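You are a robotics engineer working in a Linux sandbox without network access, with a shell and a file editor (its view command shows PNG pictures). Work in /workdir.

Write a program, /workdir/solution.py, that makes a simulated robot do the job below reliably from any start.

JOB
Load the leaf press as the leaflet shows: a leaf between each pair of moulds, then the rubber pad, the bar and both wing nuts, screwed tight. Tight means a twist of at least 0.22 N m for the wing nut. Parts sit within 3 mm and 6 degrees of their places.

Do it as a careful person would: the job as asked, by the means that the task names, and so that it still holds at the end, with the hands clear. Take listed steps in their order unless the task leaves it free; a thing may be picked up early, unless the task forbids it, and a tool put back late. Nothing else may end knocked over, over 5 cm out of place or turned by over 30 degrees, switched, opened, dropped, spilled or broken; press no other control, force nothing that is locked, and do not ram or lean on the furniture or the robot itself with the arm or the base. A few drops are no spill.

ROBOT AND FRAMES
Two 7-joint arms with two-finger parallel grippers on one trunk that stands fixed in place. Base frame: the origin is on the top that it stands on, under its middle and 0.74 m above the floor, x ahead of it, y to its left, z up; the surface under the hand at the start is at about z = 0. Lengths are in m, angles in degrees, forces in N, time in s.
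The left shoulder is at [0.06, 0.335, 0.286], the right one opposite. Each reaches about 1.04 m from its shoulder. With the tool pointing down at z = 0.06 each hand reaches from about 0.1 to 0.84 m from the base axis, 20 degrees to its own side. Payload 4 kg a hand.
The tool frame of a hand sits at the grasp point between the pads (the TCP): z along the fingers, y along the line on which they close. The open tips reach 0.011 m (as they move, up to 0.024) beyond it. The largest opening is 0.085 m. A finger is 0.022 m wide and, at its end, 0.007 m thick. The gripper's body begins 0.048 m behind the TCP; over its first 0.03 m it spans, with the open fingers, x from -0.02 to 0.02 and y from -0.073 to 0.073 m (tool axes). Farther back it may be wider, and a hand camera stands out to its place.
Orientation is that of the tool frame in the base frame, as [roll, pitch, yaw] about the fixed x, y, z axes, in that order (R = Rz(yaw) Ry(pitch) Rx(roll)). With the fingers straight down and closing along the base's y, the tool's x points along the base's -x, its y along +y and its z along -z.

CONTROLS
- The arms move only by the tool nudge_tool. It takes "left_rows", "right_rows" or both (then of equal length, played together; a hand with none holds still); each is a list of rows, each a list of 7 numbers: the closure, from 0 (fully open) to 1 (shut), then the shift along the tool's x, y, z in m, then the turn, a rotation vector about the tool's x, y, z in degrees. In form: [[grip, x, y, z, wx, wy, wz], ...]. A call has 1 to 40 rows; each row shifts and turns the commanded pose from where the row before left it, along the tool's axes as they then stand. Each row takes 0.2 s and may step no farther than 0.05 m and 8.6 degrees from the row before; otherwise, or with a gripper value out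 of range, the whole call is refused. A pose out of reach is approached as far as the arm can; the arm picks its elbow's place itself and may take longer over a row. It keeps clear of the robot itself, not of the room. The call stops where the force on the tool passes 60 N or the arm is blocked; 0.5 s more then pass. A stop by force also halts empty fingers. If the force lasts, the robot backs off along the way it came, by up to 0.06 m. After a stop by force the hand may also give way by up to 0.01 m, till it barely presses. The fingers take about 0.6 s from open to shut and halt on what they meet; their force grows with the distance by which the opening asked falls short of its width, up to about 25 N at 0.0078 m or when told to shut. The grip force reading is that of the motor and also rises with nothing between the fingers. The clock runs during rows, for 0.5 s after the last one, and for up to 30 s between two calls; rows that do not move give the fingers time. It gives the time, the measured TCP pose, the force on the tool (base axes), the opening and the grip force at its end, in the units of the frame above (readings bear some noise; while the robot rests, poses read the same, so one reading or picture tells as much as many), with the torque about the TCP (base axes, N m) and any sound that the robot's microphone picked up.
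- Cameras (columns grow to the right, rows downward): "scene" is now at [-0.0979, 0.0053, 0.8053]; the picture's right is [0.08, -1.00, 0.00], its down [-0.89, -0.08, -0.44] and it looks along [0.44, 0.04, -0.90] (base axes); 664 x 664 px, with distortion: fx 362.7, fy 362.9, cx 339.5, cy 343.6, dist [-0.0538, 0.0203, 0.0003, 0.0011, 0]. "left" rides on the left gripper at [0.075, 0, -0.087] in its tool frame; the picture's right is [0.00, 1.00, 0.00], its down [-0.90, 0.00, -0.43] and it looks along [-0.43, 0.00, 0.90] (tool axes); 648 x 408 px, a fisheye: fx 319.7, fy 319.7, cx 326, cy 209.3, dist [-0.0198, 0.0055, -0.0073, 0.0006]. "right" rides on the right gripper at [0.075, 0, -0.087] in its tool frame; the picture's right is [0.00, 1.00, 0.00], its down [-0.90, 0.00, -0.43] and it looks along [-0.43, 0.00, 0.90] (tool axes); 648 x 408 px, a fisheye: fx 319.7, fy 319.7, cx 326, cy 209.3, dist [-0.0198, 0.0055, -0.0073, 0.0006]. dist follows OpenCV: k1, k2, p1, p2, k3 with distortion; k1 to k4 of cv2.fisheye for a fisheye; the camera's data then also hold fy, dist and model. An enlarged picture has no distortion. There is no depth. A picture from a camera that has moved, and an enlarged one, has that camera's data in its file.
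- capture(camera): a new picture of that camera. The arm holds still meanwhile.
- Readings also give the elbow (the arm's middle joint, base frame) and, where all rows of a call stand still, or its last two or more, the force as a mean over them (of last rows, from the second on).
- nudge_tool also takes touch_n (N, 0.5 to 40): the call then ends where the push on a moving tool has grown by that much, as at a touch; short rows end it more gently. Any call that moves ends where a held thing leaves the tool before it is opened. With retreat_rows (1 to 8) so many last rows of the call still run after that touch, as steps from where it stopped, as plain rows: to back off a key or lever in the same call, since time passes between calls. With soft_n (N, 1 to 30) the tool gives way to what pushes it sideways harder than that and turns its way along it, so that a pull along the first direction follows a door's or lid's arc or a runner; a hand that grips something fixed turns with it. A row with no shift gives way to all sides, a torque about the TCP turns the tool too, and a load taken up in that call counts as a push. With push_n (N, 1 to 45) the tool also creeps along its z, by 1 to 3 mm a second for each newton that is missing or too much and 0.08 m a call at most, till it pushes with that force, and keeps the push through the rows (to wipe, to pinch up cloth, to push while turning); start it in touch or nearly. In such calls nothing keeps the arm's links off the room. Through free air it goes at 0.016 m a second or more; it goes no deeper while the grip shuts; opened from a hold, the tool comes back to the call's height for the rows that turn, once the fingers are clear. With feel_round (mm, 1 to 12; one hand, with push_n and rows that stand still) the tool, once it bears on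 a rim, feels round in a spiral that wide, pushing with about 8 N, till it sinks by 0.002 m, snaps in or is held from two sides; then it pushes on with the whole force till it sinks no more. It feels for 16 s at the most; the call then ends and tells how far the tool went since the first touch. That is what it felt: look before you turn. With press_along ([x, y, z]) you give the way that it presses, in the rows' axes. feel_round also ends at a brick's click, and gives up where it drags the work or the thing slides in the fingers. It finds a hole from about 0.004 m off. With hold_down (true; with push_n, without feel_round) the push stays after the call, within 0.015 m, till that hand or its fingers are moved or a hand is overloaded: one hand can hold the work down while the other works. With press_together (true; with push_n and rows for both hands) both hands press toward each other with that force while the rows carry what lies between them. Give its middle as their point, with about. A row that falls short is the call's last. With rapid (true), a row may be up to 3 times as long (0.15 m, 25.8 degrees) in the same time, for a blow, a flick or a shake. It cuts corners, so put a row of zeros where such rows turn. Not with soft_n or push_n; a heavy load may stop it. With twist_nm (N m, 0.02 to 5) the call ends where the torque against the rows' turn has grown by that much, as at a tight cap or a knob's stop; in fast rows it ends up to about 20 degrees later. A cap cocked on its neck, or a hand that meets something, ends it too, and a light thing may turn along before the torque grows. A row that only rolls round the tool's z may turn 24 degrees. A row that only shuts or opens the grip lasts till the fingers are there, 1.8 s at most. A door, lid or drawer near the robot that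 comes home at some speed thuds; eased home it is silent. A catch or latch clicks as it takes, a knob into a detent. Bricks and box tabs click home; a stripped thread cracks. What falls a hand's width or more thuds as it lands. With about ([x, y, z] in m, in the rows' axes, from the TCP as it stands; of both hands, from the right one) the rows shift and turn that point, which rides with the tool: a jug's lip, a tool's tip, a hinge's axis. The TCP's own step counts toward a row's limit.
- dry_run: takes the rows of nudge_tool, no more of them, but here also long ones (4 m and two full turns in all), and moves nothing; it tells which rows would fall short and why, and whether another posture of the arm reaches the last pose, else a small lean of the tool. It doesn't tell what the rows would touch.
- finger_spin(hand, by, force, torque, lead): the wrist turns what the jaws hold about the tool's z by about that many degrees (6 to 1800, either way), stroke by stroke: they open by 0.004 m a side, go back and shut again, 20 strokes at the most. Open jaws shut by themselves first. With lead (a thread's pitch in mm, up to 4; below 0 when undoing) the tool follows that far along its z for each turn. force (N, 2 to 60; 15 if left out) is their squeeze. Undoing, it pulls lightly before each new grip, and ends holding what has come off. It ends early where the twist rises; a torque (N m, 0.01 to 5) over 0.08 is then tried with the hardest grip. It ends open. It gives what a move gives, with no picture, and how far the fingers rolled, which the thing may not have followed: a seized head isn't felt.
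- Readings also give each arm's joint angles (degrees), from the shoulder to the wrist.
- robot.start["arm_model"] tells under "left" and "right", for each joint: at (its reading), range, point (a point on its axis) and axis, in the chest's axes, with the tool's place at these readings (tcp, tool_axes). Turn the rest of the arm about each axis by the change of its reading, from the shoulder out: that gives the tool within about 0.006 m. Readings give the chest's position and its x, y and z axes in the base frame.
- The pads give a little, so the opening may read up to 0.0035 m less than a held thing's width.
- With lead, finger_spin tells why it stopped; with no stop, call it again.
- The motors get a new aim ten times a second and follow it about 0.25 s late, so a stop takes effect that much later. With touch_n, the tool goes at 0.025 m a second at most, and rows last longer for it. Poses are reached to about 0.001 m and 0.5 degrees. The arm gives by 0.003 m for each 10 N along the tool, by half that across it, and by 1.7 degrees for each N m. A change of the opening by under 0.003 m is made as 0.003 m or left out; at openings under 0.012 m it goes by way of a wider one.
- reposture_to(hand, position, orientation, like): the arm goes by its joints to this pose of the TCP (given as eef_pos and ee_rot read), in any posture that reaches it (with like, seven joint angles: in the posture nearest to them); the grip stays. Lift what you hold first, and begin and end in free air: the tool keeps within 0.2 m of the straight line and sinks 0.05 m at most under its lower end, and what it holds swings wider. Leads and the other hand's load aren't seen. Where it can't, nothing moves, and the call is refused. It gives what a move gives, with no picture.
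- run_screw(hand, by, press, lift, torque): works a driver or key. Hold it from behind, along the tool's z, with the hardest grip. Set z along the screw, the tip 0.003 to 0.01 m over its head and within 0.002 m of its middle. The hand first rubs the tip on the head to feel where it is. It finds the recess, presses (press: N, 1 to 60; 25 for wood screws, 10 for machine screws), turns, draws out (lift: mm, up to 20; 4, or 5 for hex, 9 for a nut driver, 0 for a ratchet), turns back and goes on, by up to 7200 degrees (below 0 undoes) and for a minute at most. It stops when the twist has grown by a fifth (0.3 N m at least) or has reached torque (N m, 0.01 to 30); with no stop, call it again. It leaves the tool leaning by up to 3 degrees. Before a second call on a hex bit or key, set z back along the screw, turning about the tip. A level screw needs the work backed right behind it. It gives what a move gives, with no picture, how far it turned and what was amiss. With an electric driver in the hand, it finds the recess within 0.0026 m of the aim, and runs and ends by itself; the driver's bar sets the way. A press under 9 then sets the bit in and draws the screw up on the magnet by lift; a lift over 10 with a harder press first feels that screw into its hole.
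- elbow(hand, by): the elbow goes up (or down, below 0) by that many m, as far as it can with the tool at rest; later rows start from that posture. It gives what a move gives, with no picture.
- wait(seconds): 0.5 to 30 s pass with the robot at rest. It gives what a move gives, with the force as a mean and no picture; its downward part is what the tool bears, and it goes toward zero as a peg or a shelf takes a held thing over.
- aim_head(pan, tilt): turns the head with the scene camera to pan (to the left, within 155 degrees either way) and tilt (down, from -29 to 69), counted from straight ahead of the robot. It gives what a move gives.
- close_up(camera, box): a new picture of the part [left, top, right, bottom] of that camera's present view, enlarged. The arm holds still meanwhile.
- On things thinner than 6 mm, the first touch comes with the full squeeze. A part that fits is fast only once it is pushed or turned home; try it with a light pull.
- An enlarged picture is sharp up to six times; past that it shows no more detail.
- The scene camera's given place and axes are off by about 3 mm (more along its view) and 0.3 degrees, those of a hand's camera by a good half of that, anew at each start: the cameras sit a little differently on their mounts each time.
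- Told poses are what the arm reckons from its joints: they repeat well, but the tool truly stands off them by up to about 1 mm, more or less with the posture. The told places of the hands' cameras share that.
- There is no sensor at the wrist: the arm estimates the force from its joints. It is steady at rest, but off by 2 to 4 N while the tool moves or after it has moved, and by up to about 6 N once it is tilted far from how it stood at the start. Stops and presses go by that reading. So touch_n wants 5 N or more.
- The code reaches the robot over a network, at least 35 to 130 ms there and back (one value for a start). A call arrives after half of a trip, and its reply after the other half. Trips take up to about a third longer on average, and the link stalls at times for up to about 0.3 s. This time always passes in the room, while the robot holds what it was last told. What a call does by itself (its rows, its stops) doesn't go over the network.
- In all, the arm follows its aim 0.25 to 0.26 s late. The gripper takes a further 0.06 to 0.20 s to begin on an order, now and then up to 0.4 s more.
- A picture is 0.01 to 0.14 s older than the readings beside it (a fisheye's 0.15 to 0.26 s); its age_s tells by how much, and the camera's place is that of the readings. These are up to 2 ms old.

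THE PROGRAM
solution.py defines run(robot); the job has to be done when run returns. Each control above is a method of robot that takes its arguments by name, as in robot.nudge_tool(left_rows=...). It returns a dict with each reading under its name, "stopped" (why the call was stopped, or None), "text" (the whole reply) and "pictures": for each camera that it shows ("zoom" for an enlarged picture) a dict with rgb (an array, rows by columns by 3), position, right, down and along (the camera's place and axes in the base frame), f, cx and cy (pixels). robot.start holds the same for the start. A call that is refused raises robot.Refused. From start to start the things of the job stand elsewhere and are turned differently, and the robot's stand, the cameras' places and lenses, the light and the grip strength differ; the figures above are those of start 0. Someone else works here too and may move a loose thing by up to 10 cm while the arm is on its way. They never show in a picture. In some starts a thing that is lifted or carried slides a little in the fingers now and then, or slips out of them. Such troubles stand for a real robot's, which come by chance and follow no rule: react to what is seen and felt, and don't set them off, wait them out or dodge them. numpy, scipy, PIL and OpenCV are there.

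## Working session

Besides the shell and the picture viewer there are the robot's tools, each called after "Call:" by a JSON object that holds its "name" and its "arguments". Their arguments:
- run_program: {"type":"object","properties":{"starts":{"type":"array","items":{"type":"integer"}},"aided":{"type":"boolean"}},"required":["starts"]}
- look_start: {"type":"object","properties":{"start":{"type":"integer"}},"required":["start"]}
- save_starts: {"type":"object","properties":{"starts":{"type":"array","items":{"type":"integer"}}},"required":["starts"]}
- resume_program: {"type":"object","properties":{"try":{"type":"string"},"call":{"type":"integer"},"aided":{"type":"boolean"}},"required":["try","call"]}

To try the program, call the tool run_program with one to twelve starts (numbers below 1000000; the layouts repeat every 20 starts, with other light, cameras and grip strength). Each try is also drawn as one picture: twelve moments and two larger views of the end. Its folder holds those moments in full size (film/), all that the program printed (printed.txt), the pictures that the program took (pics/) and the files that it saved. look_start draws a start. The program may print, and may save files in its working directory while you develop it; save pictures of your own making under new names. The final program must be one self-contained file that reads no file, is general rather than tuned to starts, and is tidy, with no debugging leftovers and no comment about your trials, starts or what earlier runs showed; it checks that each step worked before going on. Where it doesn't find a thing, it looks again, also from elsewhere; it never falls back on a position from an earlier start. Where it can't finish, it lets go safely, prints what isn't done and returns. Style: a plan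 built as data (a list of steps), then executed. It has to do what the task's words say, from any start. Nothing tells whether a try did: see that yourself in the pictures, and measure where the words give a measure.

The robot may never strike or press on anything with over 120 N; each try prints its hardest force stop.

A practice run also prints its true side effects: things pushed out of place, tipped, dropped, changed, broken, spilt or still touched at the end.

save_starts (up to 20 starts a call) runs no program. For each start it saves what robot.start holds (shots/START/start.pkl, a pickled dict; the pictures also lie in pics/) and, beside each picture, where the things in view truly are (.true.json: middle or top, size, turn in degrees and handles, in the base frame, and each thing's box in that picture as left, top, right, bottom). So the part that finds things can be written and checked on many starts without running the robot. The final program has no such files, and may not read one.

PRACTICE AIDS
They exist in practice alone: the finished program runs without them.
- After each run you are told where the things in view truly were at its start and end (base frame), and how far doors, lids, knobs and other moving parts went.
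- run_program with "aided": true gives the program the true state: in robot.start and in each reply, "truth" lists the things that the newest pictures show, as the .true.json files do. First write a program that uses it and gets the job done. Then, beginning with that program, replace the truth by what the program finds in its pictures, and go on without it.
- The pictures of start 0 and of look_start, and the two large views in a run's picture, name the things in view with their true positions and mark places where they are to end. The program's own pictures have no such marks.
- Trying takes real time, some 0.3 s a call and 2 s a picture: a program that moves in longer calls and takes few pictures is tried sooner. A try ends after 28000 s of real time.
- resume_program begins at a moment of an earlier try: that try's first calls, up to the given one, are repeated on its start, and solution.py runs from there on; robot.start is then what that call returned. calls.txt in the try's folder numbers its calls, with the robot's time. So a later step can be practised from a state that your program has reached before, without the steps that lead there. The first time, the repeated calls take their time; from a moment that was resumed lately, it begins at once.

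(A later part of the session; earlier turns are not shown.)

```bash
cd /workdir; cat dev/src/a_*.py dev/src/b_*.py dev/src/c_*.py
```

```text
"""Load the leaf press: lower moulds, leaves, upper moulds, pad, bar and wing nuts.

Parts are found by fitting their edges to pictures. Grips are chosen against a model of
the bench and of the arms, and each step is checked by eye or by touch.
Lengths are in metres unless multiplied by MM; angles are in degrees.
"""
import itertools
from dataclasses import dataclass
from functools import lru_cache

import cv2
import numpy as np
from scipy.spatial.transform import Rotation

MM = 0.001


class Trouble(Exception):
    """A step did not go as it should."""


# ---------------------------------------------------------------- geometry

def pose(x=0.0, y=0.0, z=0.0, yaw=0.0, pitch=0.0, roll=0.0):
    out = np.eye(4)
    out[:3, :3] = Rotation.from_euler("xyz", [roll, pitch, yaw], degrees=True).as_matrix()
    out[:3, 3] = x, y, z
    return out


def moved(frame, points):
    return np.asarray(points) @ frame[:3, :3].T + frame[:3, 3]


def inverse(frame):
    return np.linalg.inv(frame)


def raised(frame, height):
    return pose(z=height) @ frame


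def yaw_of(frame):
    return np.degrees(np.arctan2(frame[1, 0], frame[0, 0]))


def levelled(frame):
    return pose(*frame[:3, 3], yaw=yaw_of(frame))


def tilt_of(frame):
    return np.degrees(np.arccos(np.clip(frame[2, 2], -1, 1)))


def turn_between(a, b):
    """Rotation vector from frame a to frame b, in the axes of a."""
    return Rotation.from_matrix(a[:3, :3].T @ b[:3, :3]).as_rotvec(degrees=True)


def gap_between(a, b):
    return np.linalg.norm(a[:2, 3] - b[:2, 3])


def wrapped(angle, period=360.0):
    return (angle + period / 2) % period - period / 2


def unit(vectors):
    return vectors / np.maximum(np.linalg.norm(vectors, axis=-1, keepdims=True), 1e-12)


def rectangle(length, width, x=0.0, y=0.0):
    return np.array([[-1, -1], [1, -1], [1, 1], [-1, 1]]) * [length / 2, width / 2] + [x, y]


def circle(radius, x=0.0, y=0.0, corners=32):
    angle = np.arange(corners) * 2 * np.pi / corners
    return radius * np.stack([np.cos(angle), np.sin(angle)], 1) + [x, y]


def lens(length, width, corners=16):
    """Outline of a leaf, pointed at both ends."""
    u = np.linspace(-1, 1, corners + 1)[:-1]
    side = np.stack([u * length / 2, -width / 2 * (1 - np.abs(u) ** 2.06)], 1)
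    return np.vstack([side, -side])


class Prism:
    """A convex solid: an anticlockwise outline (mm) between two heights (mm)."""

    def __init__(self, outline, low, high, frame=None):
        frame = np.eye(4) if frame is None else frame
        count = len(outline)
        foot = moved(frame, np.c_[outline, np.full(count, low)] * MM)
        top = moved(frame, np.c_[outline, np.full(count, high)] * MM)
        up = np.tile(frame[:3, 2], (count, 1))
        sides = unit(np.cross(np.roll(top, -1, 0) - top, up))
        self.normals = np.vstack([sides, up[:1], -up[:1]])
        self.offsets = np.sum(self.normals * np.vstack([top, top[:1], foot[:1]]), 1)
        self.starts = np.vstack([top, foot, foot])
        self.ends = np.vstack([np.roll(top, -1, 0), np.roll(foot, -1, 0), top])
        self.faces = np.stack([np.vstack([sides] * 3),
                               np.vstack([up, -up, np.roll(sides, 1, 0)])], 1)

    def hides(self, points, eye):
        """Which points cannot be seen from the eye for this solid."""
        outside = points @ self.normals.T - self.offsets + 0.1 * MM
        rate = (eye - points) @ self.normals.T
        crossing = -outside / np.where(np.abs(rate) < 1e-12, 1e-12, rate)
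        enters = np.where(rate < 0, crossing, 0.0).max(1)
        leaves = np.where(rate >= 0, crossing, 1.0).min(1)
        return enters < leaves

    def distance(self, points):
        return (points @ self.normals.T - self.offsets).max(-1)


class Shape:
    """What a thing looks like: the edges of its solids and the curves on its faces.

    A mark is (outline in mm, height in mm, weight). Edges lower than `floor` (mm) are
    left out, because shadows blur them.
    """

    def __init__(self, solids=(), marks=(), spacing=1.5, floor=-np.inf, edge_weight=1.0):
        self.solids = list(solids)
        lines = [(a, b, faces, edge_weight) for solid in self.solids
                 for a, b, faces in zip(solid.starts, solid.ends, solid.faces)]
        for outline, height, weight in marks:
            ring = np.c_[outline, np.full(len(outline), height)] * MM
            lines += [(a, b, np.array([[0, 0, 1.0], [0, 0, -1.0]]), weight)
                      for a, b in zip(ring, np.roll(ring, -1, 0))]
        points, tangents, faces, weights = [], [], [], []
        for a, b, face_pair, weight in lines:
            length = np.linalg.norm(b - a) / (spacing * MM)
            count = max(1, round(length))
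            for share in (np.arange(count) + 0.5) / count:
                points.append(a + share * (b - a))
                tangents.append(unit(b - a))
                faces.append(face_pair)
                weights.append(weight * length / count)
        keep = (np.array(points)[:, 2] > floor * MM) & (np.array(weights) > 0)
        self.points, self.tangents, self.faces, self.weights = (
            np.array(v)[keep] for v in (points, tangents, faces, weights))
        bend = np.sum(self.faces[:, 0] * self.faces[:, 1], 1)
        self.crease, self.drawn = bend < 0.5, bend < -0.99

    def outline(self, frame, eye, hidden_by=()):
        """Visible edge points, tangents and weights, in the thing's own axes."""
        own_eye = moved(inverse(frame), eye)
        facing = np.einsum("nkj,nj->nk", self.faces, own_eye - self.points) > 0
        seen = np.where(self.crease, facing.any(1), facing[:, 0] != facing[:, 1])
        seen = np.where(self.drawn, facing[:, 0], seen)
        for solid in self.solids:
            seen &= self.drawn | ~solid.hides(self.points, own_eye)
        for place, solid in hidden_by:
            back = inverse(place)
            seen &= ~solid.hides(moved(back @ frame, self.points), moved(back, eye))
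        return self.points[seen], self.tangents[seen], self.weights[seen]


# ---------------------------------------------------------------- the things on the bench
# A part's origin is the middle of its underside, with x along its length.
# The press's x points away from the robot and its y along the row of seats.

SEAT_Y = (99 * MM, -99 * MM, 33 * MM, -33 * MM)
STUD_Y = (148 * MM, -148 * MM)
PLATE_TOP, POCKET_FLOOR, PAD_SEAT, BAR_SEAT, NUT_SEAT = np.array([16, 28.5, 42, 51, 66.5]) * MM
THREAD_START, STUD_TOP, THREAD_PITCH = np.array([74.3, 86, 1.25]) * MM


def block(length, width, high, low=0.0, x=0.0, y=0.0):
    return Prism(rectangle(length, width, x, y), low, high)


def post(radius, high, low=0.0, x=0.0, y=0.0, corners=24):
    return Prism(circle(radius, x, y, corners), low, high)


def holes(radius, spread, height, weight):
    return [(circle(radius, end * spread), height, weight) for end in (1, -1)]


@dataclass(eq=False)
class Kind:
    """A sort of part. `face` serves to find it and `shape` to measure it from close by.

    `tint` bounds its brightness, red over green and green over blue, each as the
    logarithm of the ratio to the table's.
    """
    name: str
    count: int
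    size: tuple
    face: Shape
    shape: Shape
    tint: tuple
    solids: list = None
    rest: float = 0.0

    def __post_init__(self):
        self.solids = self.solids or [block(*self.size)]
        self.length, self.width, self.height = np.array(self.size) * MM


def strip(name, length, height, tint):
    marks = holes(5, 148, height, 6)
    return Kind(name, 1, (length, 40, height),
                Shape(marks=[(rectangle(length, 40), height, 1)] + holes(5, 148, height, 1), spacing=3),
                Shape([block(length, 40, height)], marks, floor=height - 1), tint)


def wing(side):
    outline = np.array([[7.1, 2.4], [18.5, 9.1], [19.1, 10.5], [20.6, 19.5], [20.1, 21.5],
                        [17.8, 23], [13.2, 23], [11.7, 21.8], [7.1, 10.8]])
    return Prism(outline, -1.75, 1.75, pose(yaw=90 - 90 * side, roll=90))


LOWER_MARKS = [(rectangle(52.5, 30.6), 14, 0.5), (lens(49.7, 27), 12.5, 2)]
LOWER_PINS = [post(2.5, 22, 14, x=end * 33.5) for end in (1, -1)]
LOWER = Kind("lower mould", 4, (80, 44, 14),
             Shape(marks=[(rectangle(80, 44), 14, 1), (lens(49.7, 27), 13, 2)], spacing=2),
             Shape([block(80, 43.9, 14)], LOWER_MARKS, spacing=1, floor=12),
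             ((-1.3, 0.4), (-0.15, 0.12), (-0.25, 0.12)), [block(80, 44, 14), *LOWER_PINS])
UPPER = Kind("upper mould", 4, (80, 44, 12),
             Shape(marks=[(rectangle(80, 44), 12, 1), *holes(3.3, 33.5, 12, 1)], spacing=2),
             Shape([block(80, 43.6, 12)], holes(3.3, 33.5, 12, 4), spacing=1, floor=11),
             ((-1.4, 0.6), (-0.1, 0.6), (0.25, 2.0)))
LEAF = Kind("leaf", 4, (50, 27, 1), Shape(marks=[(lens(50, 27), 1, 1)], spacing=2),
            Shape([Prism(lens(50, 27), 0, 1)], spacing=1),
            ((-2.2, -0.2), (-1.2, -0.2), (0.3, 2.0)), [Prism(lens(50, 27, 6), 0, 1)], rest=18 * MM)
PAD = strip("rubber pad", 326, 9, ((-1.6, 0.0), (0.55, 2.0), (-0.3, 0.6)))
BAR = strip("bar", 330, 16, ((-2.2, -0.35), (-0.9, -0.12), (-0.25, 0.3)))
RACK = Kind("rack", 1, (220, 60, 6), Shape(marks=[(rectangle(220, 60), 6, 1)], spacing=3), None,
            ((-1.4, 0.1), (0.1, 0.6), (0.15, 1.0)),
            [block(220, 60, 6)] + [block(12, 36, 18, x=x) for x in (-84, -28, 28, 84)])
NUT_SOLIDS = [post(9.6, 11.2, corners=32), wing(1), wing(-1)]
NUT = Kind("wing nut", 2, (41, 19, 23), None,
           Shape(NUT_SOLIDS, [(circle(4.3), 11.2, 2)], spacing=1), None, NUT_SOLIDS)
NUT_ON_SIDE = pose(y=11.5 * MM, z=9.5 * MM, roll=90)

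RIBS = [rib for y in np.array(SEAT_Y) / MM for side in (1, -1)
        for rib in (block(59.6, 2.1, 19.8, 16, y=y + side * 24.2),
                    block(3.5, 31.2, 19.8, 16, x=side * 42.9, y=y))]
STUDS = [post(4, 84.5, 16, y=y / MM) for y in STUD_Y]
PLATE = block(99.2, 329.3, 16)
PRESS_SOLIDS = [PLATE, block(22, 372, 10), *RIBS, *STUDS]
PRESS_FACE = Shape(marks=[(rectangle(100, 330), 16, 1)], spacing=3)
PRESS_SHAPE = Shape([PLATE, *RIBS, *STUDS], floor=15)

LEAFLET_LEAN = pose(pitch=-60)
LEAFLET_PRINT = [rectangle(18, 170, 283, 114)] + [
    rectangle(32, 112, x, y) for x in (44, 128, 218) for y in (-135, 0, 135)]
LEAFLET_SOLID = Prism(np.array([[0, 0], [155, 0], [155, 257], [148, 257]]), -210, 210, pose(roll=90))
TABLE_TOP = block(3000, 3000, 0, -100)
ROOM_SOLIDS = [block(100, 3000, 2000, x=450), block(3000, 100, 2000, y=670), block(140, 200, 80, x=325, y=470)]
ROBOT_SOLIDS = [post(55, 900, corners=12)] + [post(52, 340, x=60, y=y, corners=12) for y in (330, -330)]


@dataclass(eq=False)
class Part:
    kind: Kind
    frame: np.ndarray

    @property
    def solids(self):
        return [(self.frame, solid) for solid in self.kind.solids]

    @property
    def middle(self):
        return moved(self.frame, [0, 0, self.kind.height / 2])

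    @property
    def fallen(self):
        return tilt_of(self.frame) > 45


# ---------------------------------------------------------------- the hand

MOUNT = pose(0.075, 0, -0.087, pitch=-25.47) @ pose(yaw=90)
DOWN = pose(pitch=180)
WIDEST = 0.0853


def finger_pads():
    """The open finger pads in the tool's axes; they calibrate the hand's camera."""
    angle = np.radians(np.linspace(0, 90, 6))
    arc = np.c_[6.1 + 4.87 * np.cos(angle), 5.3 + 4.87 * np.sin(angle)]
    outline = np.vstack([[[-10.97, -27], [10.97, -27]], arc, arc[::-1] * [-1, 1]])
    layers = [(42.6, 44.16), (44.16, 49.23), (-44.16, -42.6), (-49.23, -44.16)]
    return Shape([Prism(outline, *layer, pose(x=-0.2 * MM, roll=90)) for layer in layers], spacing=1, floor=-23)


PADS = finger_pads()


def tip_reach(opening):
    """How far the finger tips reach beyond the TCP; they swing on links as they shut."""
    return np.sqrt(0.0575 ** 2 - (0.037 - (WIDEST - opening) / 2) ** 2) - 0.0328


def hand_solids(opening):
    """What of the hand stands in its own camera's way."""
    inner, tip = opening / 2 / MM - 0.7, tip_reach(opening) / MM + 1
    solids = [block(44, 150, -47, -80)]
    for side in (1, -1):
        solids += [block(24, 15, tip, tip - 40, y=side * (inner + 7.5)),
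                   block(34, 40, tip - 36, -60, y=side * (inner + 17))]
    return solids


@lru_cache(maxsize=64)
def hand_balls(opening):
    """The hand as balls (x, y, z, radius) in the tool's axes."""
    inner, tip = opening / 2 / MM, tip_reach(opening) / MM
    corners = np.array([(inner, tip, 9), (inner + 7, tip, 9), (inner + 13, tip - 6, 8),
                        (inner + 13, tip - 27, 8), (inner + 14, tip - 36, 13.5),
                        (inner + 31, tip - 45, 13.5), (62 + inner / 6, -76, 13.5)])
    profile = [(inner, tip - 4, 11), (inner + 7, tip - 4, 11), (inner + 7, tip - 12, 11)]
    for a, b in zip(corners, corners[1:]):
        profile += list(np.linspace(a, b, int(abs(b[0] - a[0]) / 4 + abs(b[1] - a[1]) / 12) + 2))
    balls = [(x * half, side * y, z, 0) for y, z, half in profile
             for side in (1, -1) for x in np.linspace(-1, 1, 5)]
    balls += [(0, y, -67, 20) for y in (-20, 0, 20)] + [(0, 0, z, 46) for z in range(-110, -320, -40)]
    balls += [(78, 0, -100, 24), (55, 0, -108, 20)] + [(56, y, -165, 28) for y in (-28, 0, 28)]
    return np.array(balls) * MM
# ---------------------------------------------------------------- pictures

class View:
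    """A picture with its camera, standing at `frame` or else where the robot says."""

    def __init__(self, picture, frame=None, hidden_by=()):
        self.picture, self.frame, self.hidden_by = picture, frame, list(hidden_by)
        self.rgb = np.asarray(picture["rgb"], np.float32)
        if frame is None:
            u, _, v = np.linalg.svd(np.array([picture[k] for k in ("right", "down", "along")]).T)
            self.frame = pose(*picture["position"])
            self.frame[:3, :3] = u @ v
        self.eye = self.frame[:3, 3]
        self.smooth = cv2.GaussianBlur(self.rgb, (0, 0), 0.8)

    def project(self, points):
        return project(self.picture, moved(inverse(self.frame), points))

    def shows(self, pixels, margin=3):
        height, width = self.rgb.shape[:2]
        return np.all((pixels >= margin) & (pixels < [width - margin, height - margin]), -1)

    def at(self, pixels):
        pixels = pixels.astype(np.float32)
        return cv2.remap(self.smooth, pixels[..., 0], pixels[..., 1], cv2.INTER_CUBIC,
                         borderMode=cv2.BORDER_REPLICATE)

    def visible(self, points):
        seen = self.shows(self.project(points))
        for place, solid in self.hidden_by:
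            back = inverse(place)
            seen &= ~solid.hides(moved(back, points), moved(back, self.eye))
        return seen

    def greens(self):
        """This view with green as its only contrast, which tells a leaf from its imprint."""
        red, green, blue = np.log(self.rgb + 8).transpose(2, 0, 1)
        rgb = np.dstack([100 + 80 * (2 * green - red - blue)] * 3)
        return View({**self.picture, "rgb": rgb}, self.frame, self.hidden_by)

    def colour(self, points):
        return np.median(self.at(self.project(points)[None])[0], 0)


def project(lens_data, points):
    """Pixels of points given in a camera's axes."""
    flat = points[..., :2] / np.maximum(points[..., 2:], 1e-3)
    k = lens_data.get("dist")
    if k is not None and lens_data.get("model") == "fisheye":
        angle = np.arctan2(np.linalg.norm(points[..., :2], axis=-1, keepdims=True), points[..., 2:])
        angle = np.minimum(angle, 1.4)
        flat = unit(points[..., :2]) * angle * np.polyval([*k[::-1], 1], angle ** 2)
    elif k is not None:
        x, y = flat[..., 0], flat[..., 1]
        r2 = x * x + y * y
        gain = np.polyval([k[4], k[1], k[0], 1], np.minimum(r2, 3.0))
        flat = np.stack([x * gain + 2 * k[2] * x * y + k[3] * (r2 + 2 * x * x),
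                         y * gain + 2 * k[3] * x * y + k[2] * (r2 + 2 * y * y)], -1)
    focal = [lens_data["f"], lens_data.get("fy", lens_data["f"])]
    return flat * focal + [lens_data["cx"], lens_data["cy"]]


class Chart:
    """A view redrawn square to the xy plane of a frame, true for things in that plane."""

    def __init__(self, view, frame, half, step):
        self.view, self.frame, self.step = view, frame, step
        counts = np.round(np.broadcast_to(half, 2) / step).astype(int)
        grid = np.mgrid[-counts[0]:counts[0] + 1, -counts[1]:counts[1] + 1].transpose(1, 2, 0)
        self.grid = np.dstack([grid * step, np.zeros(grid.shape[:2])])
        self.points = moved(frame, self.grid)
        self.rgb = np.maximum(view.at(view.project(self.points)), 0)
        seen = view.visible(self.points.reshape(-1, 3)).reshape(grid.shape[:2])
        self.seen = cv2.erode(seen.astype(np.uint8), np.ones((5, 5))) > 0
        level = np.median(self.rgb[self.seen]) if self.seen.any() else 100.0
        tone = cv2.GaussianBlur(np.log(self.rgb + 0.3 * level + 1), (0, 0), 0.8)
        dx, dy = cv2.Sobel(tone, -1, 0, 1), cv2.Sobel(tone, -1, 1, 0)
        edges = np.dstack([(dx * dx - dy * dy).sum(2), 2 * (dx * dy).sum(2)])
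        size = np.linalg.norm(edges, axis=2)
        grain = np.median(size[self.seen]) if self.seen.any() else 1.0
        self.edges = (edges * (self.seen / (size + 12 * grain + 1e-4))[..., None]).astype(np.float32)

    def match(self, shape, attitudes, count=1, apart=0.02):
        """Best places (score, frame) for a shape, tried in these attitudes to the chart."""
        best = np.full(self.seen.shape, -1.0, np.float32)
        which = np.zeros(self.seen.shape, int)
        eye = moved(inverse(self.frame), self.view.eye)

        def on_chart(points):
            return (eye + (points - eye) * eye[2] / (eye[2] - points[:, 2:]))[:, :2]

        for index, attitude in enumerate(attitudes):
            points, tangents, weights = shape.outline(attitude, eye)
            spots = on_chart(moved(attitude, points))
            along = on_chart(moved(attitude, points + tangents * MM)) - spots
            weights = weights * np.linalg.norm(along, axis=1)
            angle = 2 * np.arctan2(along[:, 1], along[:, 0])
            cells = np.round(spots / self.step).astype(int)
            reach = np.abs(cells).max(0)
            kernel = np.zeros((*(2 * reach + 1), 2), np.float32)
            np.add.at(kernel, tuple((cells + reach).T),
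                      -np.c_[np.cos(angle), np.sin(angle)] * (weights / weights.sum())[:, None])
            score = sum(cv2.filter2D(self.edges[..., k], -1, kernel[..., k],
                                     borderType=cv2.BORDER_CONSTANT) for k in (0, 1))
            which[score > best] = index
            best = np.maximum(best, score)
        found = []
        for _ in range(count):
            cell = np.unravel_index(best.argmax(), best.shape)
            found.append((float(best[cell]), self.frame @ pose(*self.grid[cell]) @ attitudes[which[cell]]))
            cv2.circle(best, (int(cell[1]), int(cell[0])), int(apart / self.step), -1.0, -1)
        return found


def edge_offsets(view, points, tangents, reach):
    """How far the picture's edges lie off these edge points, across them, in pixels."""
    pixels = view.project(points)
    along = view.project(points + tangents * 0.1 * MM) - pixels
    scale = view.picture["f"] / np.linalg.norm(points - view.eye, axis=1).mean()
    foreshortening = np.linalg.norm(along, axis=1) / (0.1 * MM * scale)
    along = unit(along)
    across = along[:, ::-1] * [1, -1]
    reach = max(reach * scale, 1.5)
    steps = np.arange(-np.ceil(reach) - 2, np.ceil(reach) + 2.25, 0.5)
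    lines = pixels[:, None] + steps[None, :, None] * across[:, None]
    profile = sum(view.at(lines + k * along[:, None]) for k in (-2, -1, 0, 1, 2)) / 5
    slope = np.linalg.norm(profile[:, 2:] - profile[:, :-2], axis=2)
    steps = steps[1:-1]
    peaks = np.zeros_like(slope)
    middle = slope[:, 1:-1]
    peaks[:, 1:-1] = middle * (middle >= slope[:, :-2]) * (middle > slope[:, 2:])
    pick = (peaks * np.exp(-(steps / reach) ** 2)).argmax(1).clip(1, len(steps) - 2)
    rows = np.arange(len(pick))
    before, peak, after = (slope[rows, pick + k] for k in (-1, 0, 1))
    offsets = steps[pick] + 0.25 * ((after - before) / np.maximum(2 * peak - before - after, 1e-6)).clip(-1, 1)
    clarity = peaks[rows, pick] ** 2 / (peaks[rows, pick] ** 2 + (0.02 * profile.mean((1, 2)) + 1.5) ** 2)
    return pixels, across, offsets, clarity, np.minimum(foreshortening, 1) * view.shows(pixels), scale


FLAT, LEVEL, FREE = (0, 1, 5), (0, 1, 2, 5), (0, 1, 2, 3, 4, 5)


def nudged(frame, change):
    """The frame shifted and turned (radians) about its origin, along the base axes."""
    out = frame.copy()
    out[:3, :3] = Rotation.from_rotvec(change[3:]).as_matrix() @ frame[:3, :3]
    out[:3, 3] += change[:3]
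    return out


def fit(shape, frame, views, freedom=LEVEL, reach=2 * MM, stiffness=0.02):
    """Move a shape until its edges lie on the pictures' edges.

    Returns the frame and the share of its visible edges that the pictures bear out.
    """
    prior = stiffness * np.array([1e6, 1e6, 1e6, 1e3, 1e3, 1e3])[list(freedom)]
    total, support = np.zeros(len(freedom)), 0.0
    for width in np.geomspace(reach, 0.35 * MM, 8):
        rows, errors, weights, agree, whole = [], [], [], 0.0, 1e-9
        for view in views:
            points, tangents, weight = shape.outline(frame, view.eye, view.hidden_by)
            if len(points) < 8:
                continue
            pixels, across, offsets, clarity, shown, scale = edge_offsets(
                view, moved(frame, points), tangents @ frame[:3, :3].T, width)
            shifts = [view.project(moved(nudged(frame, 1e-5 * np.eye(6)[k]), points)) - pixels
                      for k in freedom]
            rows.append(np.einsum("knj,nj->nk", shifts, across) / 1e-5)
            errors.append(offsets)
            spread = max(0.5 * width * scale, 0.7)
            weights.append(weight * shown * clarity / (1 + (offsets / spread) ** 2))
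            agree += np.sum(weight * shown * clarity * (np.abs(offsets) < max(0.4 * MM * scale, 1.2)))
            whole += np.sum(weight * shown)
        if whole < 5:
            return frame, 0.0
        rows, errors, weights = np.vstack(rows), np.hstack(errors), np.hstack(weights)
        step = np.linalg.solve(rows.T @ (rows * weights[:, None]) + np.diag(prior),
                               rows.T @ (weights * errors) - prior * total)
        total += step
        frame, support = nudged(frame, np.eye(6)[:, freedom] @ step), agree / whole
    return frame, support


def best_fit(shape, starts, views, freedom=LEVEL, reach=2 * MM):
    """The best of the fits from several starts; parallel edges mislead a single one.

    The starts are tried a few at a time, until the pictures bear one out well.
    """
    best = (starts[0], 0.0)
    for first in range(0, len(starts), 7):
        fits = [fit(shape, start, views, freedom, reach) for start in starts[first:first + 7]]
        best = max([best, *fits], key=lambda hit: hit[1])
        if best[1] > 0.78:
            break
    return best


def around(frame, *spreads):
    """A frame and rings of frames round it."""
    return [frame] + [pose(*shift) @ frame for spread in spreads for shift in circle(spread, corners=6)]
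```

```bash
cd /workdir; cat dev/src/d_*.py dev/src/e_*.py dev/src/f_*.py
```

```text
# ---------------------------------------------------------------- finding things

def tint_of(view, points, table):
    red, green, blue = np.log((view.colour(points) + 4) / (table + 4))
    return green, red - green, green - blue


def has_tint(kind, frame, view, table):
    spots = rectangle(kind.length * 0.55, kind.width * (0.3 if kind is LEAF else 0.75))
    spots = np.vstack([spots, spots * [0.4, 1]])
    tint = tint_of(view, moved(frame, np.c_[spots, np.full(8, kind.height)]), table)
    return all(low <= value <= high for value, (low, high) in zip(tint, kind.tint))


def table_colour(chart):
    colours = chart.rgb[chart.seen]
    order = np.argsort(colours.sum(1))
    return np.median(colours[order[len(order) // 2:len(order) * 9 // 10]], 0)


def find_parts(kind, view, zone, half, rest=None, least=0.45):
    """The parts of a kind that a view shows lying in a zone, as (score, frame)."""
    rest = kind.rest if rest is None else rest
    step = 2 * MM if kind.length < 0.1 else 3 * MM
    chart = Chart(view, raised(zone, rest + kind.height), half, step)
    if not chart.seen.any():
        return []
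    table = table_colour(chart)
    yaws = np.arange(0, 180, min(10.0, np.degrees(4 * step / kind.length)))
    attitudes = [pose(z=-kind.height, yaw=yaw) for yaw in yaws]
    hits = [(score, frame) for score, frame in chart.match(kind.face, attitudes, 3 * kind.count + 9, kind.width / 2)
            if score > least and has_tint(kind, frame, view, table)]
    return [(score, fit(kind.face, frame, [view], FLAT, reach=1.5 * step)[0])
            for score, frame in distinct(kind, hits)]


def distinct(kind, hits):
    """The best of these (score, frame) that do not overlap."""
    kept = []
    for score, frame in sorted(hits, key=lambda hit: -hit[0]):
        if all(gap_between(frame, other) > kind.width * 0.9 for _, other in kept):
            kept.append((score, frame))
    return kept[:kind.count]


def find_press(view):
    chart = Chart(view, pose(0.35, 0, PLATE_TOP), (0.3, 0.45), 3 * MM)
    attitudes = [pose(z=-PLATE_TOP, yaw=yaw) for yaw in np.arange(-30, 30, 1.5)]
    inside = np.c_[np.vstack([rectangle(0.07, 0.26), rectangle(0.02, 0.2)]), np.full(8, PLATE_TOP)]
    for score, frame in chart.match(PRESS_FACE, attitudes, 5):
        if score > 0.5 and tint_of(view, moved(frame, inside), table_colour(chart))[0] < -0.35:
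            return fit(PRESS_FACE, frame, [view], FLAT, reach=4 * MM)[0]
    return None


def find_leaflet(view, press):
    """The frame of the middle of the leaflet's foot, found by its print, or None."""
    step = 3
    chart = Chart(view, press @ pose(x=0.21) @ LEAFLET_LEAN @ pose(x=0.15), (0.27, 0.5), step * MM)
    tone = np.log(chart.rgb.mean(2) + 10)
    ink = np.clip(cv2.dilate(cv2.GaussianBlur(tone, (0, 0), 1.5), np.ones((15, 15))) - tone, 0, 0.7)
    pattern = np.zeros((300 // step, 420 // step), np.float32)
    for patch in LEAFLET_PRINT:
        cv2.fillPoly(pattern, [np.round((patch[:, ::-1] + [210, 0]) / step).astype(np.int32)], 1.0)
    scores = cv2.matchTemplate(ink, cv2.GaussianBlur(pattern, (0, 0), 2), cv2.TM_CCOEFF_NORMED)
    row, column = np.unravel_index(scores.argmax(), scores.shape)
    if scores.max() < 0.4:
        return None
    sight = chart.points[row, column + 210 // step] - view.eye
    return pose(*(view.eye - sight * view.eye[2] / sight[2]), yaw=yaw_of(press))


def specks(view, zone, half, known, count=4):
    """Small, lone things on the table that no known solid accounts for, as (score, place).

    Their edges run every way, which tells them from the table's rim and from long shadows.
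    """
    chart = Chart(view, raised(zone, 0.01), half, 1.5 * MM)
    points = chart.points[::2, ::2]
    on_table = view.eye + (points.reshape(-1, 3) - view.eye) * view.eye[2] / (view.eye[2] - 0.01)
    covered = np.zeros(len(on_table), bool)
    for frame, solid in known:
        covered |= solid.hides(moved(inverse(frame), on_table), moved(inverse(frame), view.eye))
    clear = cv2.dilate(covered.reshape(points.shape[:2]).astype(np.uint8), np.ones((7, 7))) == 0
    edges = chart.edges * np.linalg.norm(chart.edges, axis=2, keepdims=True)
    energy = cv2.blur(np.linalg.norm(edges, axis=2), (2, 2))[::2, ::2] * clear
    edges = cv2.blur(edges, (2, 2))[::2, ::2] * clear[..., None]
    radius = np.hypot(*np.mgrid[-14:15, -14:15]) * 3
    core, ring = (mask / mask.sum() for mask in (radius < 18, (radius > 30) & (radius < 42)))
    score = cv2.filter2D(energy, -1, core - ring) - np.linalg.norm(cv2.filter2D(edges, -1, core), axis=2)
    places = []
    while len(places) < count and score.max() > 0.02:
        cell = np.unravel_index(score.argmax(), score.shape)
        places.append((float(score[cell]), points[cell]))
        cv2.circle(score, (int(cell[1]), int(cell[0])), 10, 0.0, -1)
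    return places


def find_nut(view, place):
    """The frame of a wing nut near a place, standing or on its side, and the fit's worth."""
    chart = Chart(view, pose(place[0], place[1], 0.011), 0.04, 0.6 * MM)
    fits = []
    for attitude in [np.eye(4)] + [NUT_ON_SIDE @ pose(yaw=rock) for rock in (0, 20, -20)]:
        attitudes = [pose(z=-0.011, yaw=yaw) @ attitude for yaw in range(0, 360, 8)]
        frame = chart.match(NUT.shape, attitudes)[0][1]
        fits.append(best_fit(NUT.shape, [frame, *around(frame, MM)[1::2]], [view], FLAT, 1.5 * MM))
    return max(fits, key=lambda hit: hit[1])
# ---------------------------------------------------------------- the arms

UPPER_ARM, FOREARM, WRIST_TO_TCP = 0.4208, 0.3143, 0.3095
AT_REST = pose(yaw=180) @ DOWN


class Link:
    """The robot's controls, with its latest readings."""

    def __init__(self, robot):
        self.robot, self.readings = robot, dict(robot.start)

    def call(self, control, **arguments):
        reply = getattr(self.robot, control)(**arguments)
        self.readings.update(reply)
        return reply

    def picture(self, camera, box=None):
        if box is None:
            return self.call("capture", camera=camera)["pictures"][camera]
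        return self.call("close_up", camera=camera, box=[float(v) for v in box])["pictures"]["zoom"]


class Reach:
    """What an arm can do with its elbow up.

    A stance is the wrist's bearing, distance and height from the shoulder, the tool's
    lean and its twist. Blending stances gives paths that keep within the joints' ranges.
    """

    def __init__(self, shoulder):
        self.shoulder = np.asarray(shoulder)

    def stance(self, tool):
        wrist = moved(tool, [0, 0, -WRIST_TO_TCP]) - self.shoulder
        bearing = np.degrees(np.arctan2(wrist[1], wrist[0]))
        local = (pose(yaw=-bearing) @ tool)[:3, :3]
        lean = unit(np.cross([0, 0, -1], local[:, 2])) * np.degrees(np.arccos(min(-local[2, 2], 1)))
        upright = AT_REST[:3, :3].T @ Rotation.from_rotvec(-lean, degrees=True).as_matrix() @ local
        return np.array([bearing, np.hypot(*wrist[:2]), wrist[2], *lean[:2], yaw_of(upright)])

    def tool(self, stance):
        bearing, radius, height, lean_x, lean_y, twist = stance
        lean = pose(x=radius, z=height)
        lean[:3, :3] = Rotation.from_rotvec([lean_x, lean_y, 0], degrees=True).as_matrix()
        return pose(*self.shoulder, yaw=bearing) @ lean @ AT_REST @ pose(z=WRIST_TO_TCP, yaw=twist)

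    def joints(self, tool):
        """Joint angles, each counted about its link or about the arm's left."""
        bearing, radius, height, *_, twist = self.stance(tool)
        span = np.hypot(radius, height)
        elbow = np.arccos(np.clip((span ** 2 - UPPER_ARM ** 2 - FOREARM ** 2) / (2 * UPPER_ARM * FOREARM), -1, 1))
        lift = np.arctan2(radius, height) - np.arctan2(FOREARM * np.sin(elbow), UPPER_ARM + FOREARM * np.cos(elbow))
        lift, elbow = np.degrees([lift, elbow])
        hand = inverse(pose(yaw=bearing, pitch=lift + elbow)) @ tool @ pose(yaw=180)
        roll = wrapped(np.degrees(np.arctan2(hand[1, 2], hand[0, 2])), 180)
        hand = pose(yaw=-roll) @ hand
        bend = np.degrees(np.arctan2(hand[0, 2], hand[2, 2]))
        spin = twist + wrapped(yaw_of(pose(pitch=-bend) @ hand) - twist)
        return np.array([bearing, lift, 0.0, elbow, roll, bend, spin])

    def margin(self, tool):
        """Degrees by which the hardest-pressed joint stays within its range."""
        _, _, _, elbow, _, bend, spin = self.joints(tool)
        return min(3 * (145 - elbow), elbow - 15, 117 - abs(bend), 175 - abs(spin))


class Arm:
    """One arm with its gripper and its camera."""

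    def __init__(self, link, side):
        self.link, self.side = link, side
        self.outward = 1 if side == "left" else -1
        joints = link.readings["arm_model"][side]["point"]
        self.reach = Reach(np.add(link.readings["chest position"], [*joints[0][:2], joints[1][2]]))
        self.lens = link.readings["pictures"][side]
        self.mount, self.closure = MOUNT, 0.0
        self.parking = self.reach.tool([min(0, 10 * self.outward), 0.42, 0.36, 0, 0, 0])

    def reading(self, name):
        return self.link.readings[f"{self.side}_{name}"]

    @property
    def tool(self):
        roll, pitch, yaw = self.reading("ee_rot")
        return pose(*self.reading("eef_pos"), yaw, pitch, roll)

    @property
    def opening(self):
        return self.reading("opening")

    def rows_through(self, frames, pace):
        rows, at = [], self.tool
        for goal in frames:
            shift, turn = goal[:3, 3] - at[:3, 3], turn_between(at, goal)
            count = int(max(np.linalg.norm(shift) / pace, np.linalg.norm(turn) / 8.4) + 0.999)
            for k in range(count):
                axes = at[:3, :3] @ Rotation.from_rotvec(turn * k / count, degrees=True).as_matrix()
                rows.append([self.closure, *(axes.T @ shift / count), *(turn / count)])
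            at = goal if count else at
        return rows

    def play(self, rows, **options):
        """Run rows; returns why they were stopped, or None."""
        for first in range(0, len(rows), 40):
            chunk = np.array(rows[first:first + 40], float).tolist()
            stopped = self.link.call("nudge_tool", **{f"{self.side}_rows": chunk}, **options)["stopped"]
            if stopped:
                return stopped
        return None

    def move(self, *frames, pace=0.045, **options):
        return self.play(self.rows_through(frames, pace), **options)

    def steer(self, goal, span=0.0):
        """Move to a pose in free air and correct until the readings bear it out.

        Something held that reaches `span` from the tool has its ends brought right, too.
        """
        aim = goal
        for _ in range(6):
            if self.move(aim, pace=0.015):
                raise Trouble(f"the {self.side} hand was stopped")
            shift, turn = (goal - self.tool)[:3, 3], np.radians(goal[:3, :3] @ turn_between(self.tool, goal))
            if np.hypot(np.linalg.norm(shift), 0.7 * span * turn[2]) < 0.5 * MM:
                break
            aim = nudged(goal, -0.3 * np.r_[shift, turn])

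    def rise(self, height):
        """Go straight up, slowly at first."""
        start = self.tool
        rows = self.rows_through([raised(start, min(height, 0.02))], 0.007)
        self.play(rows + self.rows_through([raised(start, max(height - 0.02, 0))], 0.03))
        self.settle()

    def roll(self, angle, pace=24.0, advance=0.0):
        """Rows that turn the tool about its own axis."""
        count = int(abs(angle) / pace + 0.999)
        return [[self.closure, 0, 0, advance / count, 0, 0, angle / count] for _ in range(count)]

    def press_down(self, force, rows, **options):
        down = self.tool[:3, :3].T @ [0, 0, -1]
        return self.play(rows, push_n=force, press_along=down.tolist(), **options)

    def still(self, count=1):
        return [[self.closure, 0, 0, 0, 0, 0, 0]] * count

    def set_opening(self, opening):
        self.closure = float(np.clip(1 - opening / WIDEST, 0, 1))
        self.play(self.still(2))

    def settle(self):
        self.link.call("wait", seconds=0.5)

    def reposture(self, tool):
        mirror = self.outward * np.array([-1, 1, 1, 1, 1, 1, 1])
        like = self.reach.joints(tool) * np.where(np.arange(7) % 2, 1, mirror)
        angles = Rotation.from_matrix(tool[:3, :3]).as_euler("xyz", degrees=True)
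        self.link.call("reposture_to", hand=self.side, position=tool[:3, 3].tolist(),
                       orientation=angles.tolist(), like=like.tolist())
        self.settle()

    def viewpoint(self, point, distance, yaw, lean=0.0):
        """The tool's pose from which the camera looks at a point from this far."""
        attitude = pose(yaw=yaw) @ DOWN @ pose(pitch=lean)
        return pose(*(point - moved(attitude @ self.mount, [0, 0, distance]))) @ attitude

    def look(self, around=None, radius=0.05, hidden_by=()):
        """A view from the hand's camera, enlarged round a point if one is given."""
        camera, box = self.tool @ self.mount, None
        if around is not None:
            local = moved(inverse(camera), around)
            box = box_round(self.lens, project(self.lens, local), radius / np.linalg.norm(local))
        own = [(self.tool, solid) for solid in hand_solids(self.opening)]
        return View(self.link.picture(self.side, box), camera, own + list(hidden_by))

    def calibrate(self):
        """Find how the camera sits on the hand from where it sees the open fingers."""
        view = View(self.link.picture(self.side, [166, 200, 486, 400]), MOUNT)
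        pads, _ = fit(PADS, np.eye(4), [view], (0, 1, 2), reach=5 * MM, stiffness=0.001)
        pads, support = fit(PADS, pads, [view], (0, 1, 2))
        if support > 0.6:
            self.mount = inverse(pads) @ MOUNT
        return support > 0.6


def box_round(lens_data, pixel, angle):
    size = np.array(lens_data["rgb"].shape[1::-1])
    half = min(lens_data["f"] * angle, size.min() / 2)
    middle = np.clip(pixel, half, size - half)
    return [*(middle - half), *(middle + half)]
# ---------------------------------------------------------------- choosing grips and routes

class Obstacles:
    """Solids, each with the frame it stands in, to measure clearances against."""

    def __init__(self, solids):
        normals = [solid.normals @ frame[:3, :3].T for frame, solid in solids]
        self.offsets = np.hstack([solid.offsets + turned @ frame[:3, 3]
                                  for (frame, solid), turned in zip(solids, normals)])
        self.first = np.cumsum([0] + [len(turned) for turned in normals[:-1]])
        self.normals = np.vstack(normals)

    def gaps(self, tools, balls):
        """The least gap to each solid of balls that ride on a tool through these frames."""
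        least = np.inf
        for tool in tools:
            depth = self.normals @ moved(tool, balls[:, :3]).T - self.offsets[:, None]
            least = np.minimum(least, (np.maximum.reduceat(depth, self.first) - balls[:, 3]).min(1))
        return least


def part_balls(kind, frame):
    """Points over the underside of a part."""
    along = np.linspace(-0.5, 0.5, int(kind.length / 0.008) + 2) * kind.length
    points = [(x, y * kind.width, 0) for x in along for y in np.linspace(-0.5, 0.5, 5)]
    return np.c_[moved(frame, points), np.zeros(len(points))]


@dataclass(eq=False)
class Grip:
    """Where the tool stands in a part's axes, how wide it holds, and how awkward that is."""
    tool: np.ndarray
    width: float
    slack: float
    cost: float

    @property
    def opening(self):
        return min(self.width + self.slack, WIDEST)

    @property
    def release(self):
        return min(self.width + 5 * MM, WIDEST)


def grips_across(turn, width, tip, leans, offsets=(0,), cost=0.0, slacks=(12, 5)):
    """Grips on a level part with the finger tips `tip` over its underside (all in mm)."""
    grips = []
    for flip, lean, offset, slack in itertools.product((0, 180), leans, offsets, slacks):
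        corner = 9 * abs(np.sin(np.radians(lean)))
        tips = pose(z=(tip + corner) * MM, yaw=turn + flip) @ pose(x=offset * MM) @ DOWN @ pose(pitch=lean)
        grips.append(Grip(tips @ pose(z=-tip_reach(width * MM)), width * MM, slack * MM,
                          cost + (lean / 20) ** 2 + abs(offset) / 10 + 0.5 * (slack < 8)))
    return grips


LEANS = (0, 12, -12, 24, -24, 34, -34)
HUB_WIDTH, HUB_TURN = 17.7 * MM, -22.5
GRIPS = {
    LOWER: grips_across(90, 80, 5.5, LEANS, slacks=[5]) + grips_across(0, 44, 5.5, LEANS, (0, 14, -14), 0.3),
    UPPER: grips_across(90, 80, 3, LEANS, slacks=[5]) + grips_across(0, 44, 3, LEANS, (0, 14, -14), 0.3),
    LEAF: grips_across(0, 27, -3.5, (0, 12, -12)),
    PAD: grips_across(0, 40, 1.5, LEANS),
    BAR: grips_across(0, 40, 2.5, LEANS),
    NUT: grips_across(HUB_TURN, HUB_WIDTH / MM, 1.5, (0, 12, -12, 24, -24), slacks=[14]),
}


def wing_grips(nut):
    """Grips on the wing tips of a nut that lies on its side, with the fingers level."""
    rock = np.degrees(np.arcsin(nut.frame[2, 0]))
    grips = []
    for lean, flip in itertools.product((0, 25, 35, 45, 55, 65), (0, 180)):
        lowest = pose(y=-7.5 * MM, z=6.2 * MM, yaw=90) @ DOWN @ pose(pitch=-lean)
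        tips = lowest @ pose(x=-6.1 * MM * np.sign(lean), z=4.9 * MM)
        tool = inverse(NUT_ON_SIDE @ pose(yaw=rock)) @ tips @ pose(z=-tip_reach(NUT.length), yaw=flip)
        grips.append(Grip(tool, NUT.length - MM, 14 * MM, abs(lean - 45) / 30))
    return grips


@dataclass(eq=False)
class Transfer:
    """A way to take a part and to put it down."""
    arm: Arm
    part: Part
    grip: Grip
    place: np.ndarray
    cost: float

    @property
    def pick(self):
        return self.part.frame @ self.grip.tool


def strain(arm, tool, obstacles, opening):
    """The cost of lowering a hand to a pose: high near joint limits and obstacles."""
    margin = min(arm.reach.margin(tool), arm.reach.margin(raised(tool, 0.07)))
    if margin < 4:
        return np.inf
    gaps = obstacles.gaps([raised(tool, height) for height in (0, 0.02, 0.045)], hand_balls(opening)) / MM
    if gaps.min() < 0.3:
        return np.inf
    return (max(0, 40 - margin) / 20) ** 2 + np.sum(np.maximum(0, 7 - gaps) ** 2) / 25


def crossing(arm, point):
    """The cost of reaching over to the other arm's side."""
    return (max(0.0, -arm.outward * point[1]) / 0.04) ** 2


def best_transfer(arms, part, places, obstacles):
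    """The cheapest way to bring a part to one of the places (frame, cost), or None."""
    best = None
    grips = wing_grips(part) if part.kind is NUT and part.fallen else GRIPS[part.kind]
    for grip, arm in itertools.product(sorted(grips, key=lambda g: g.cost), arms):
        if best and grip.cost >= best.cost:
            break
        taking = grip.cost + crossing(arm, part.middle) + strain(arm, part.frame @ grip.tool, obstacles, grip.opening)
        for place, extra in places:
            if taking + extra < (best.cost if best else np.inf):
                cost = taking + extra + strain(arm, place @ grip.tool, obstacles, grip.release)
                if cost < (best.cost if best else np.inf):
                    best = Transfer(arm, part, grip, place, cost)
    return best


def route(reach, start, goal, obstacles, balls):
    """Frames that lead up, across and down to a goal, as low as is safe."""
    wanted = min(0.02, obstacles.gaps([start, goal], balls).min() - MM)
    best = (-np.inf, None)
    for rise, tuck in itertools.product((0, 0.02, 0.04, 0.07, 0.11, 0.16), (0, 0.05, 0.11)):
        top = min(max(start[2, 3], goal[2, 3]), 0.2) + rise
        a, b = (reach.stance(raised(end, max(0, top - end[2, 3]))) for end in (start, goal))
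        shares = np.linspace(0, 1, int(np.max(np.abs(b - a) / [4, 0.035, 0.035, 7, 7, 7.5])) + 2)
        stances = a + shares[:, None] * (b - a)
        stances[:, 1] -= np.clip(stances[:, 1] - 0.28, 0, tuck) * np.sin(np.pi * shares)
        path = [reach.tool(stance) for stance in stances]
        gap = obstacles.gaps(path, balls).min()
        if gap >= wanted:
            return path + [goal]
        if gap > best[0] + MM:
            best = (gap, path + [goal])
    return best[1]
```

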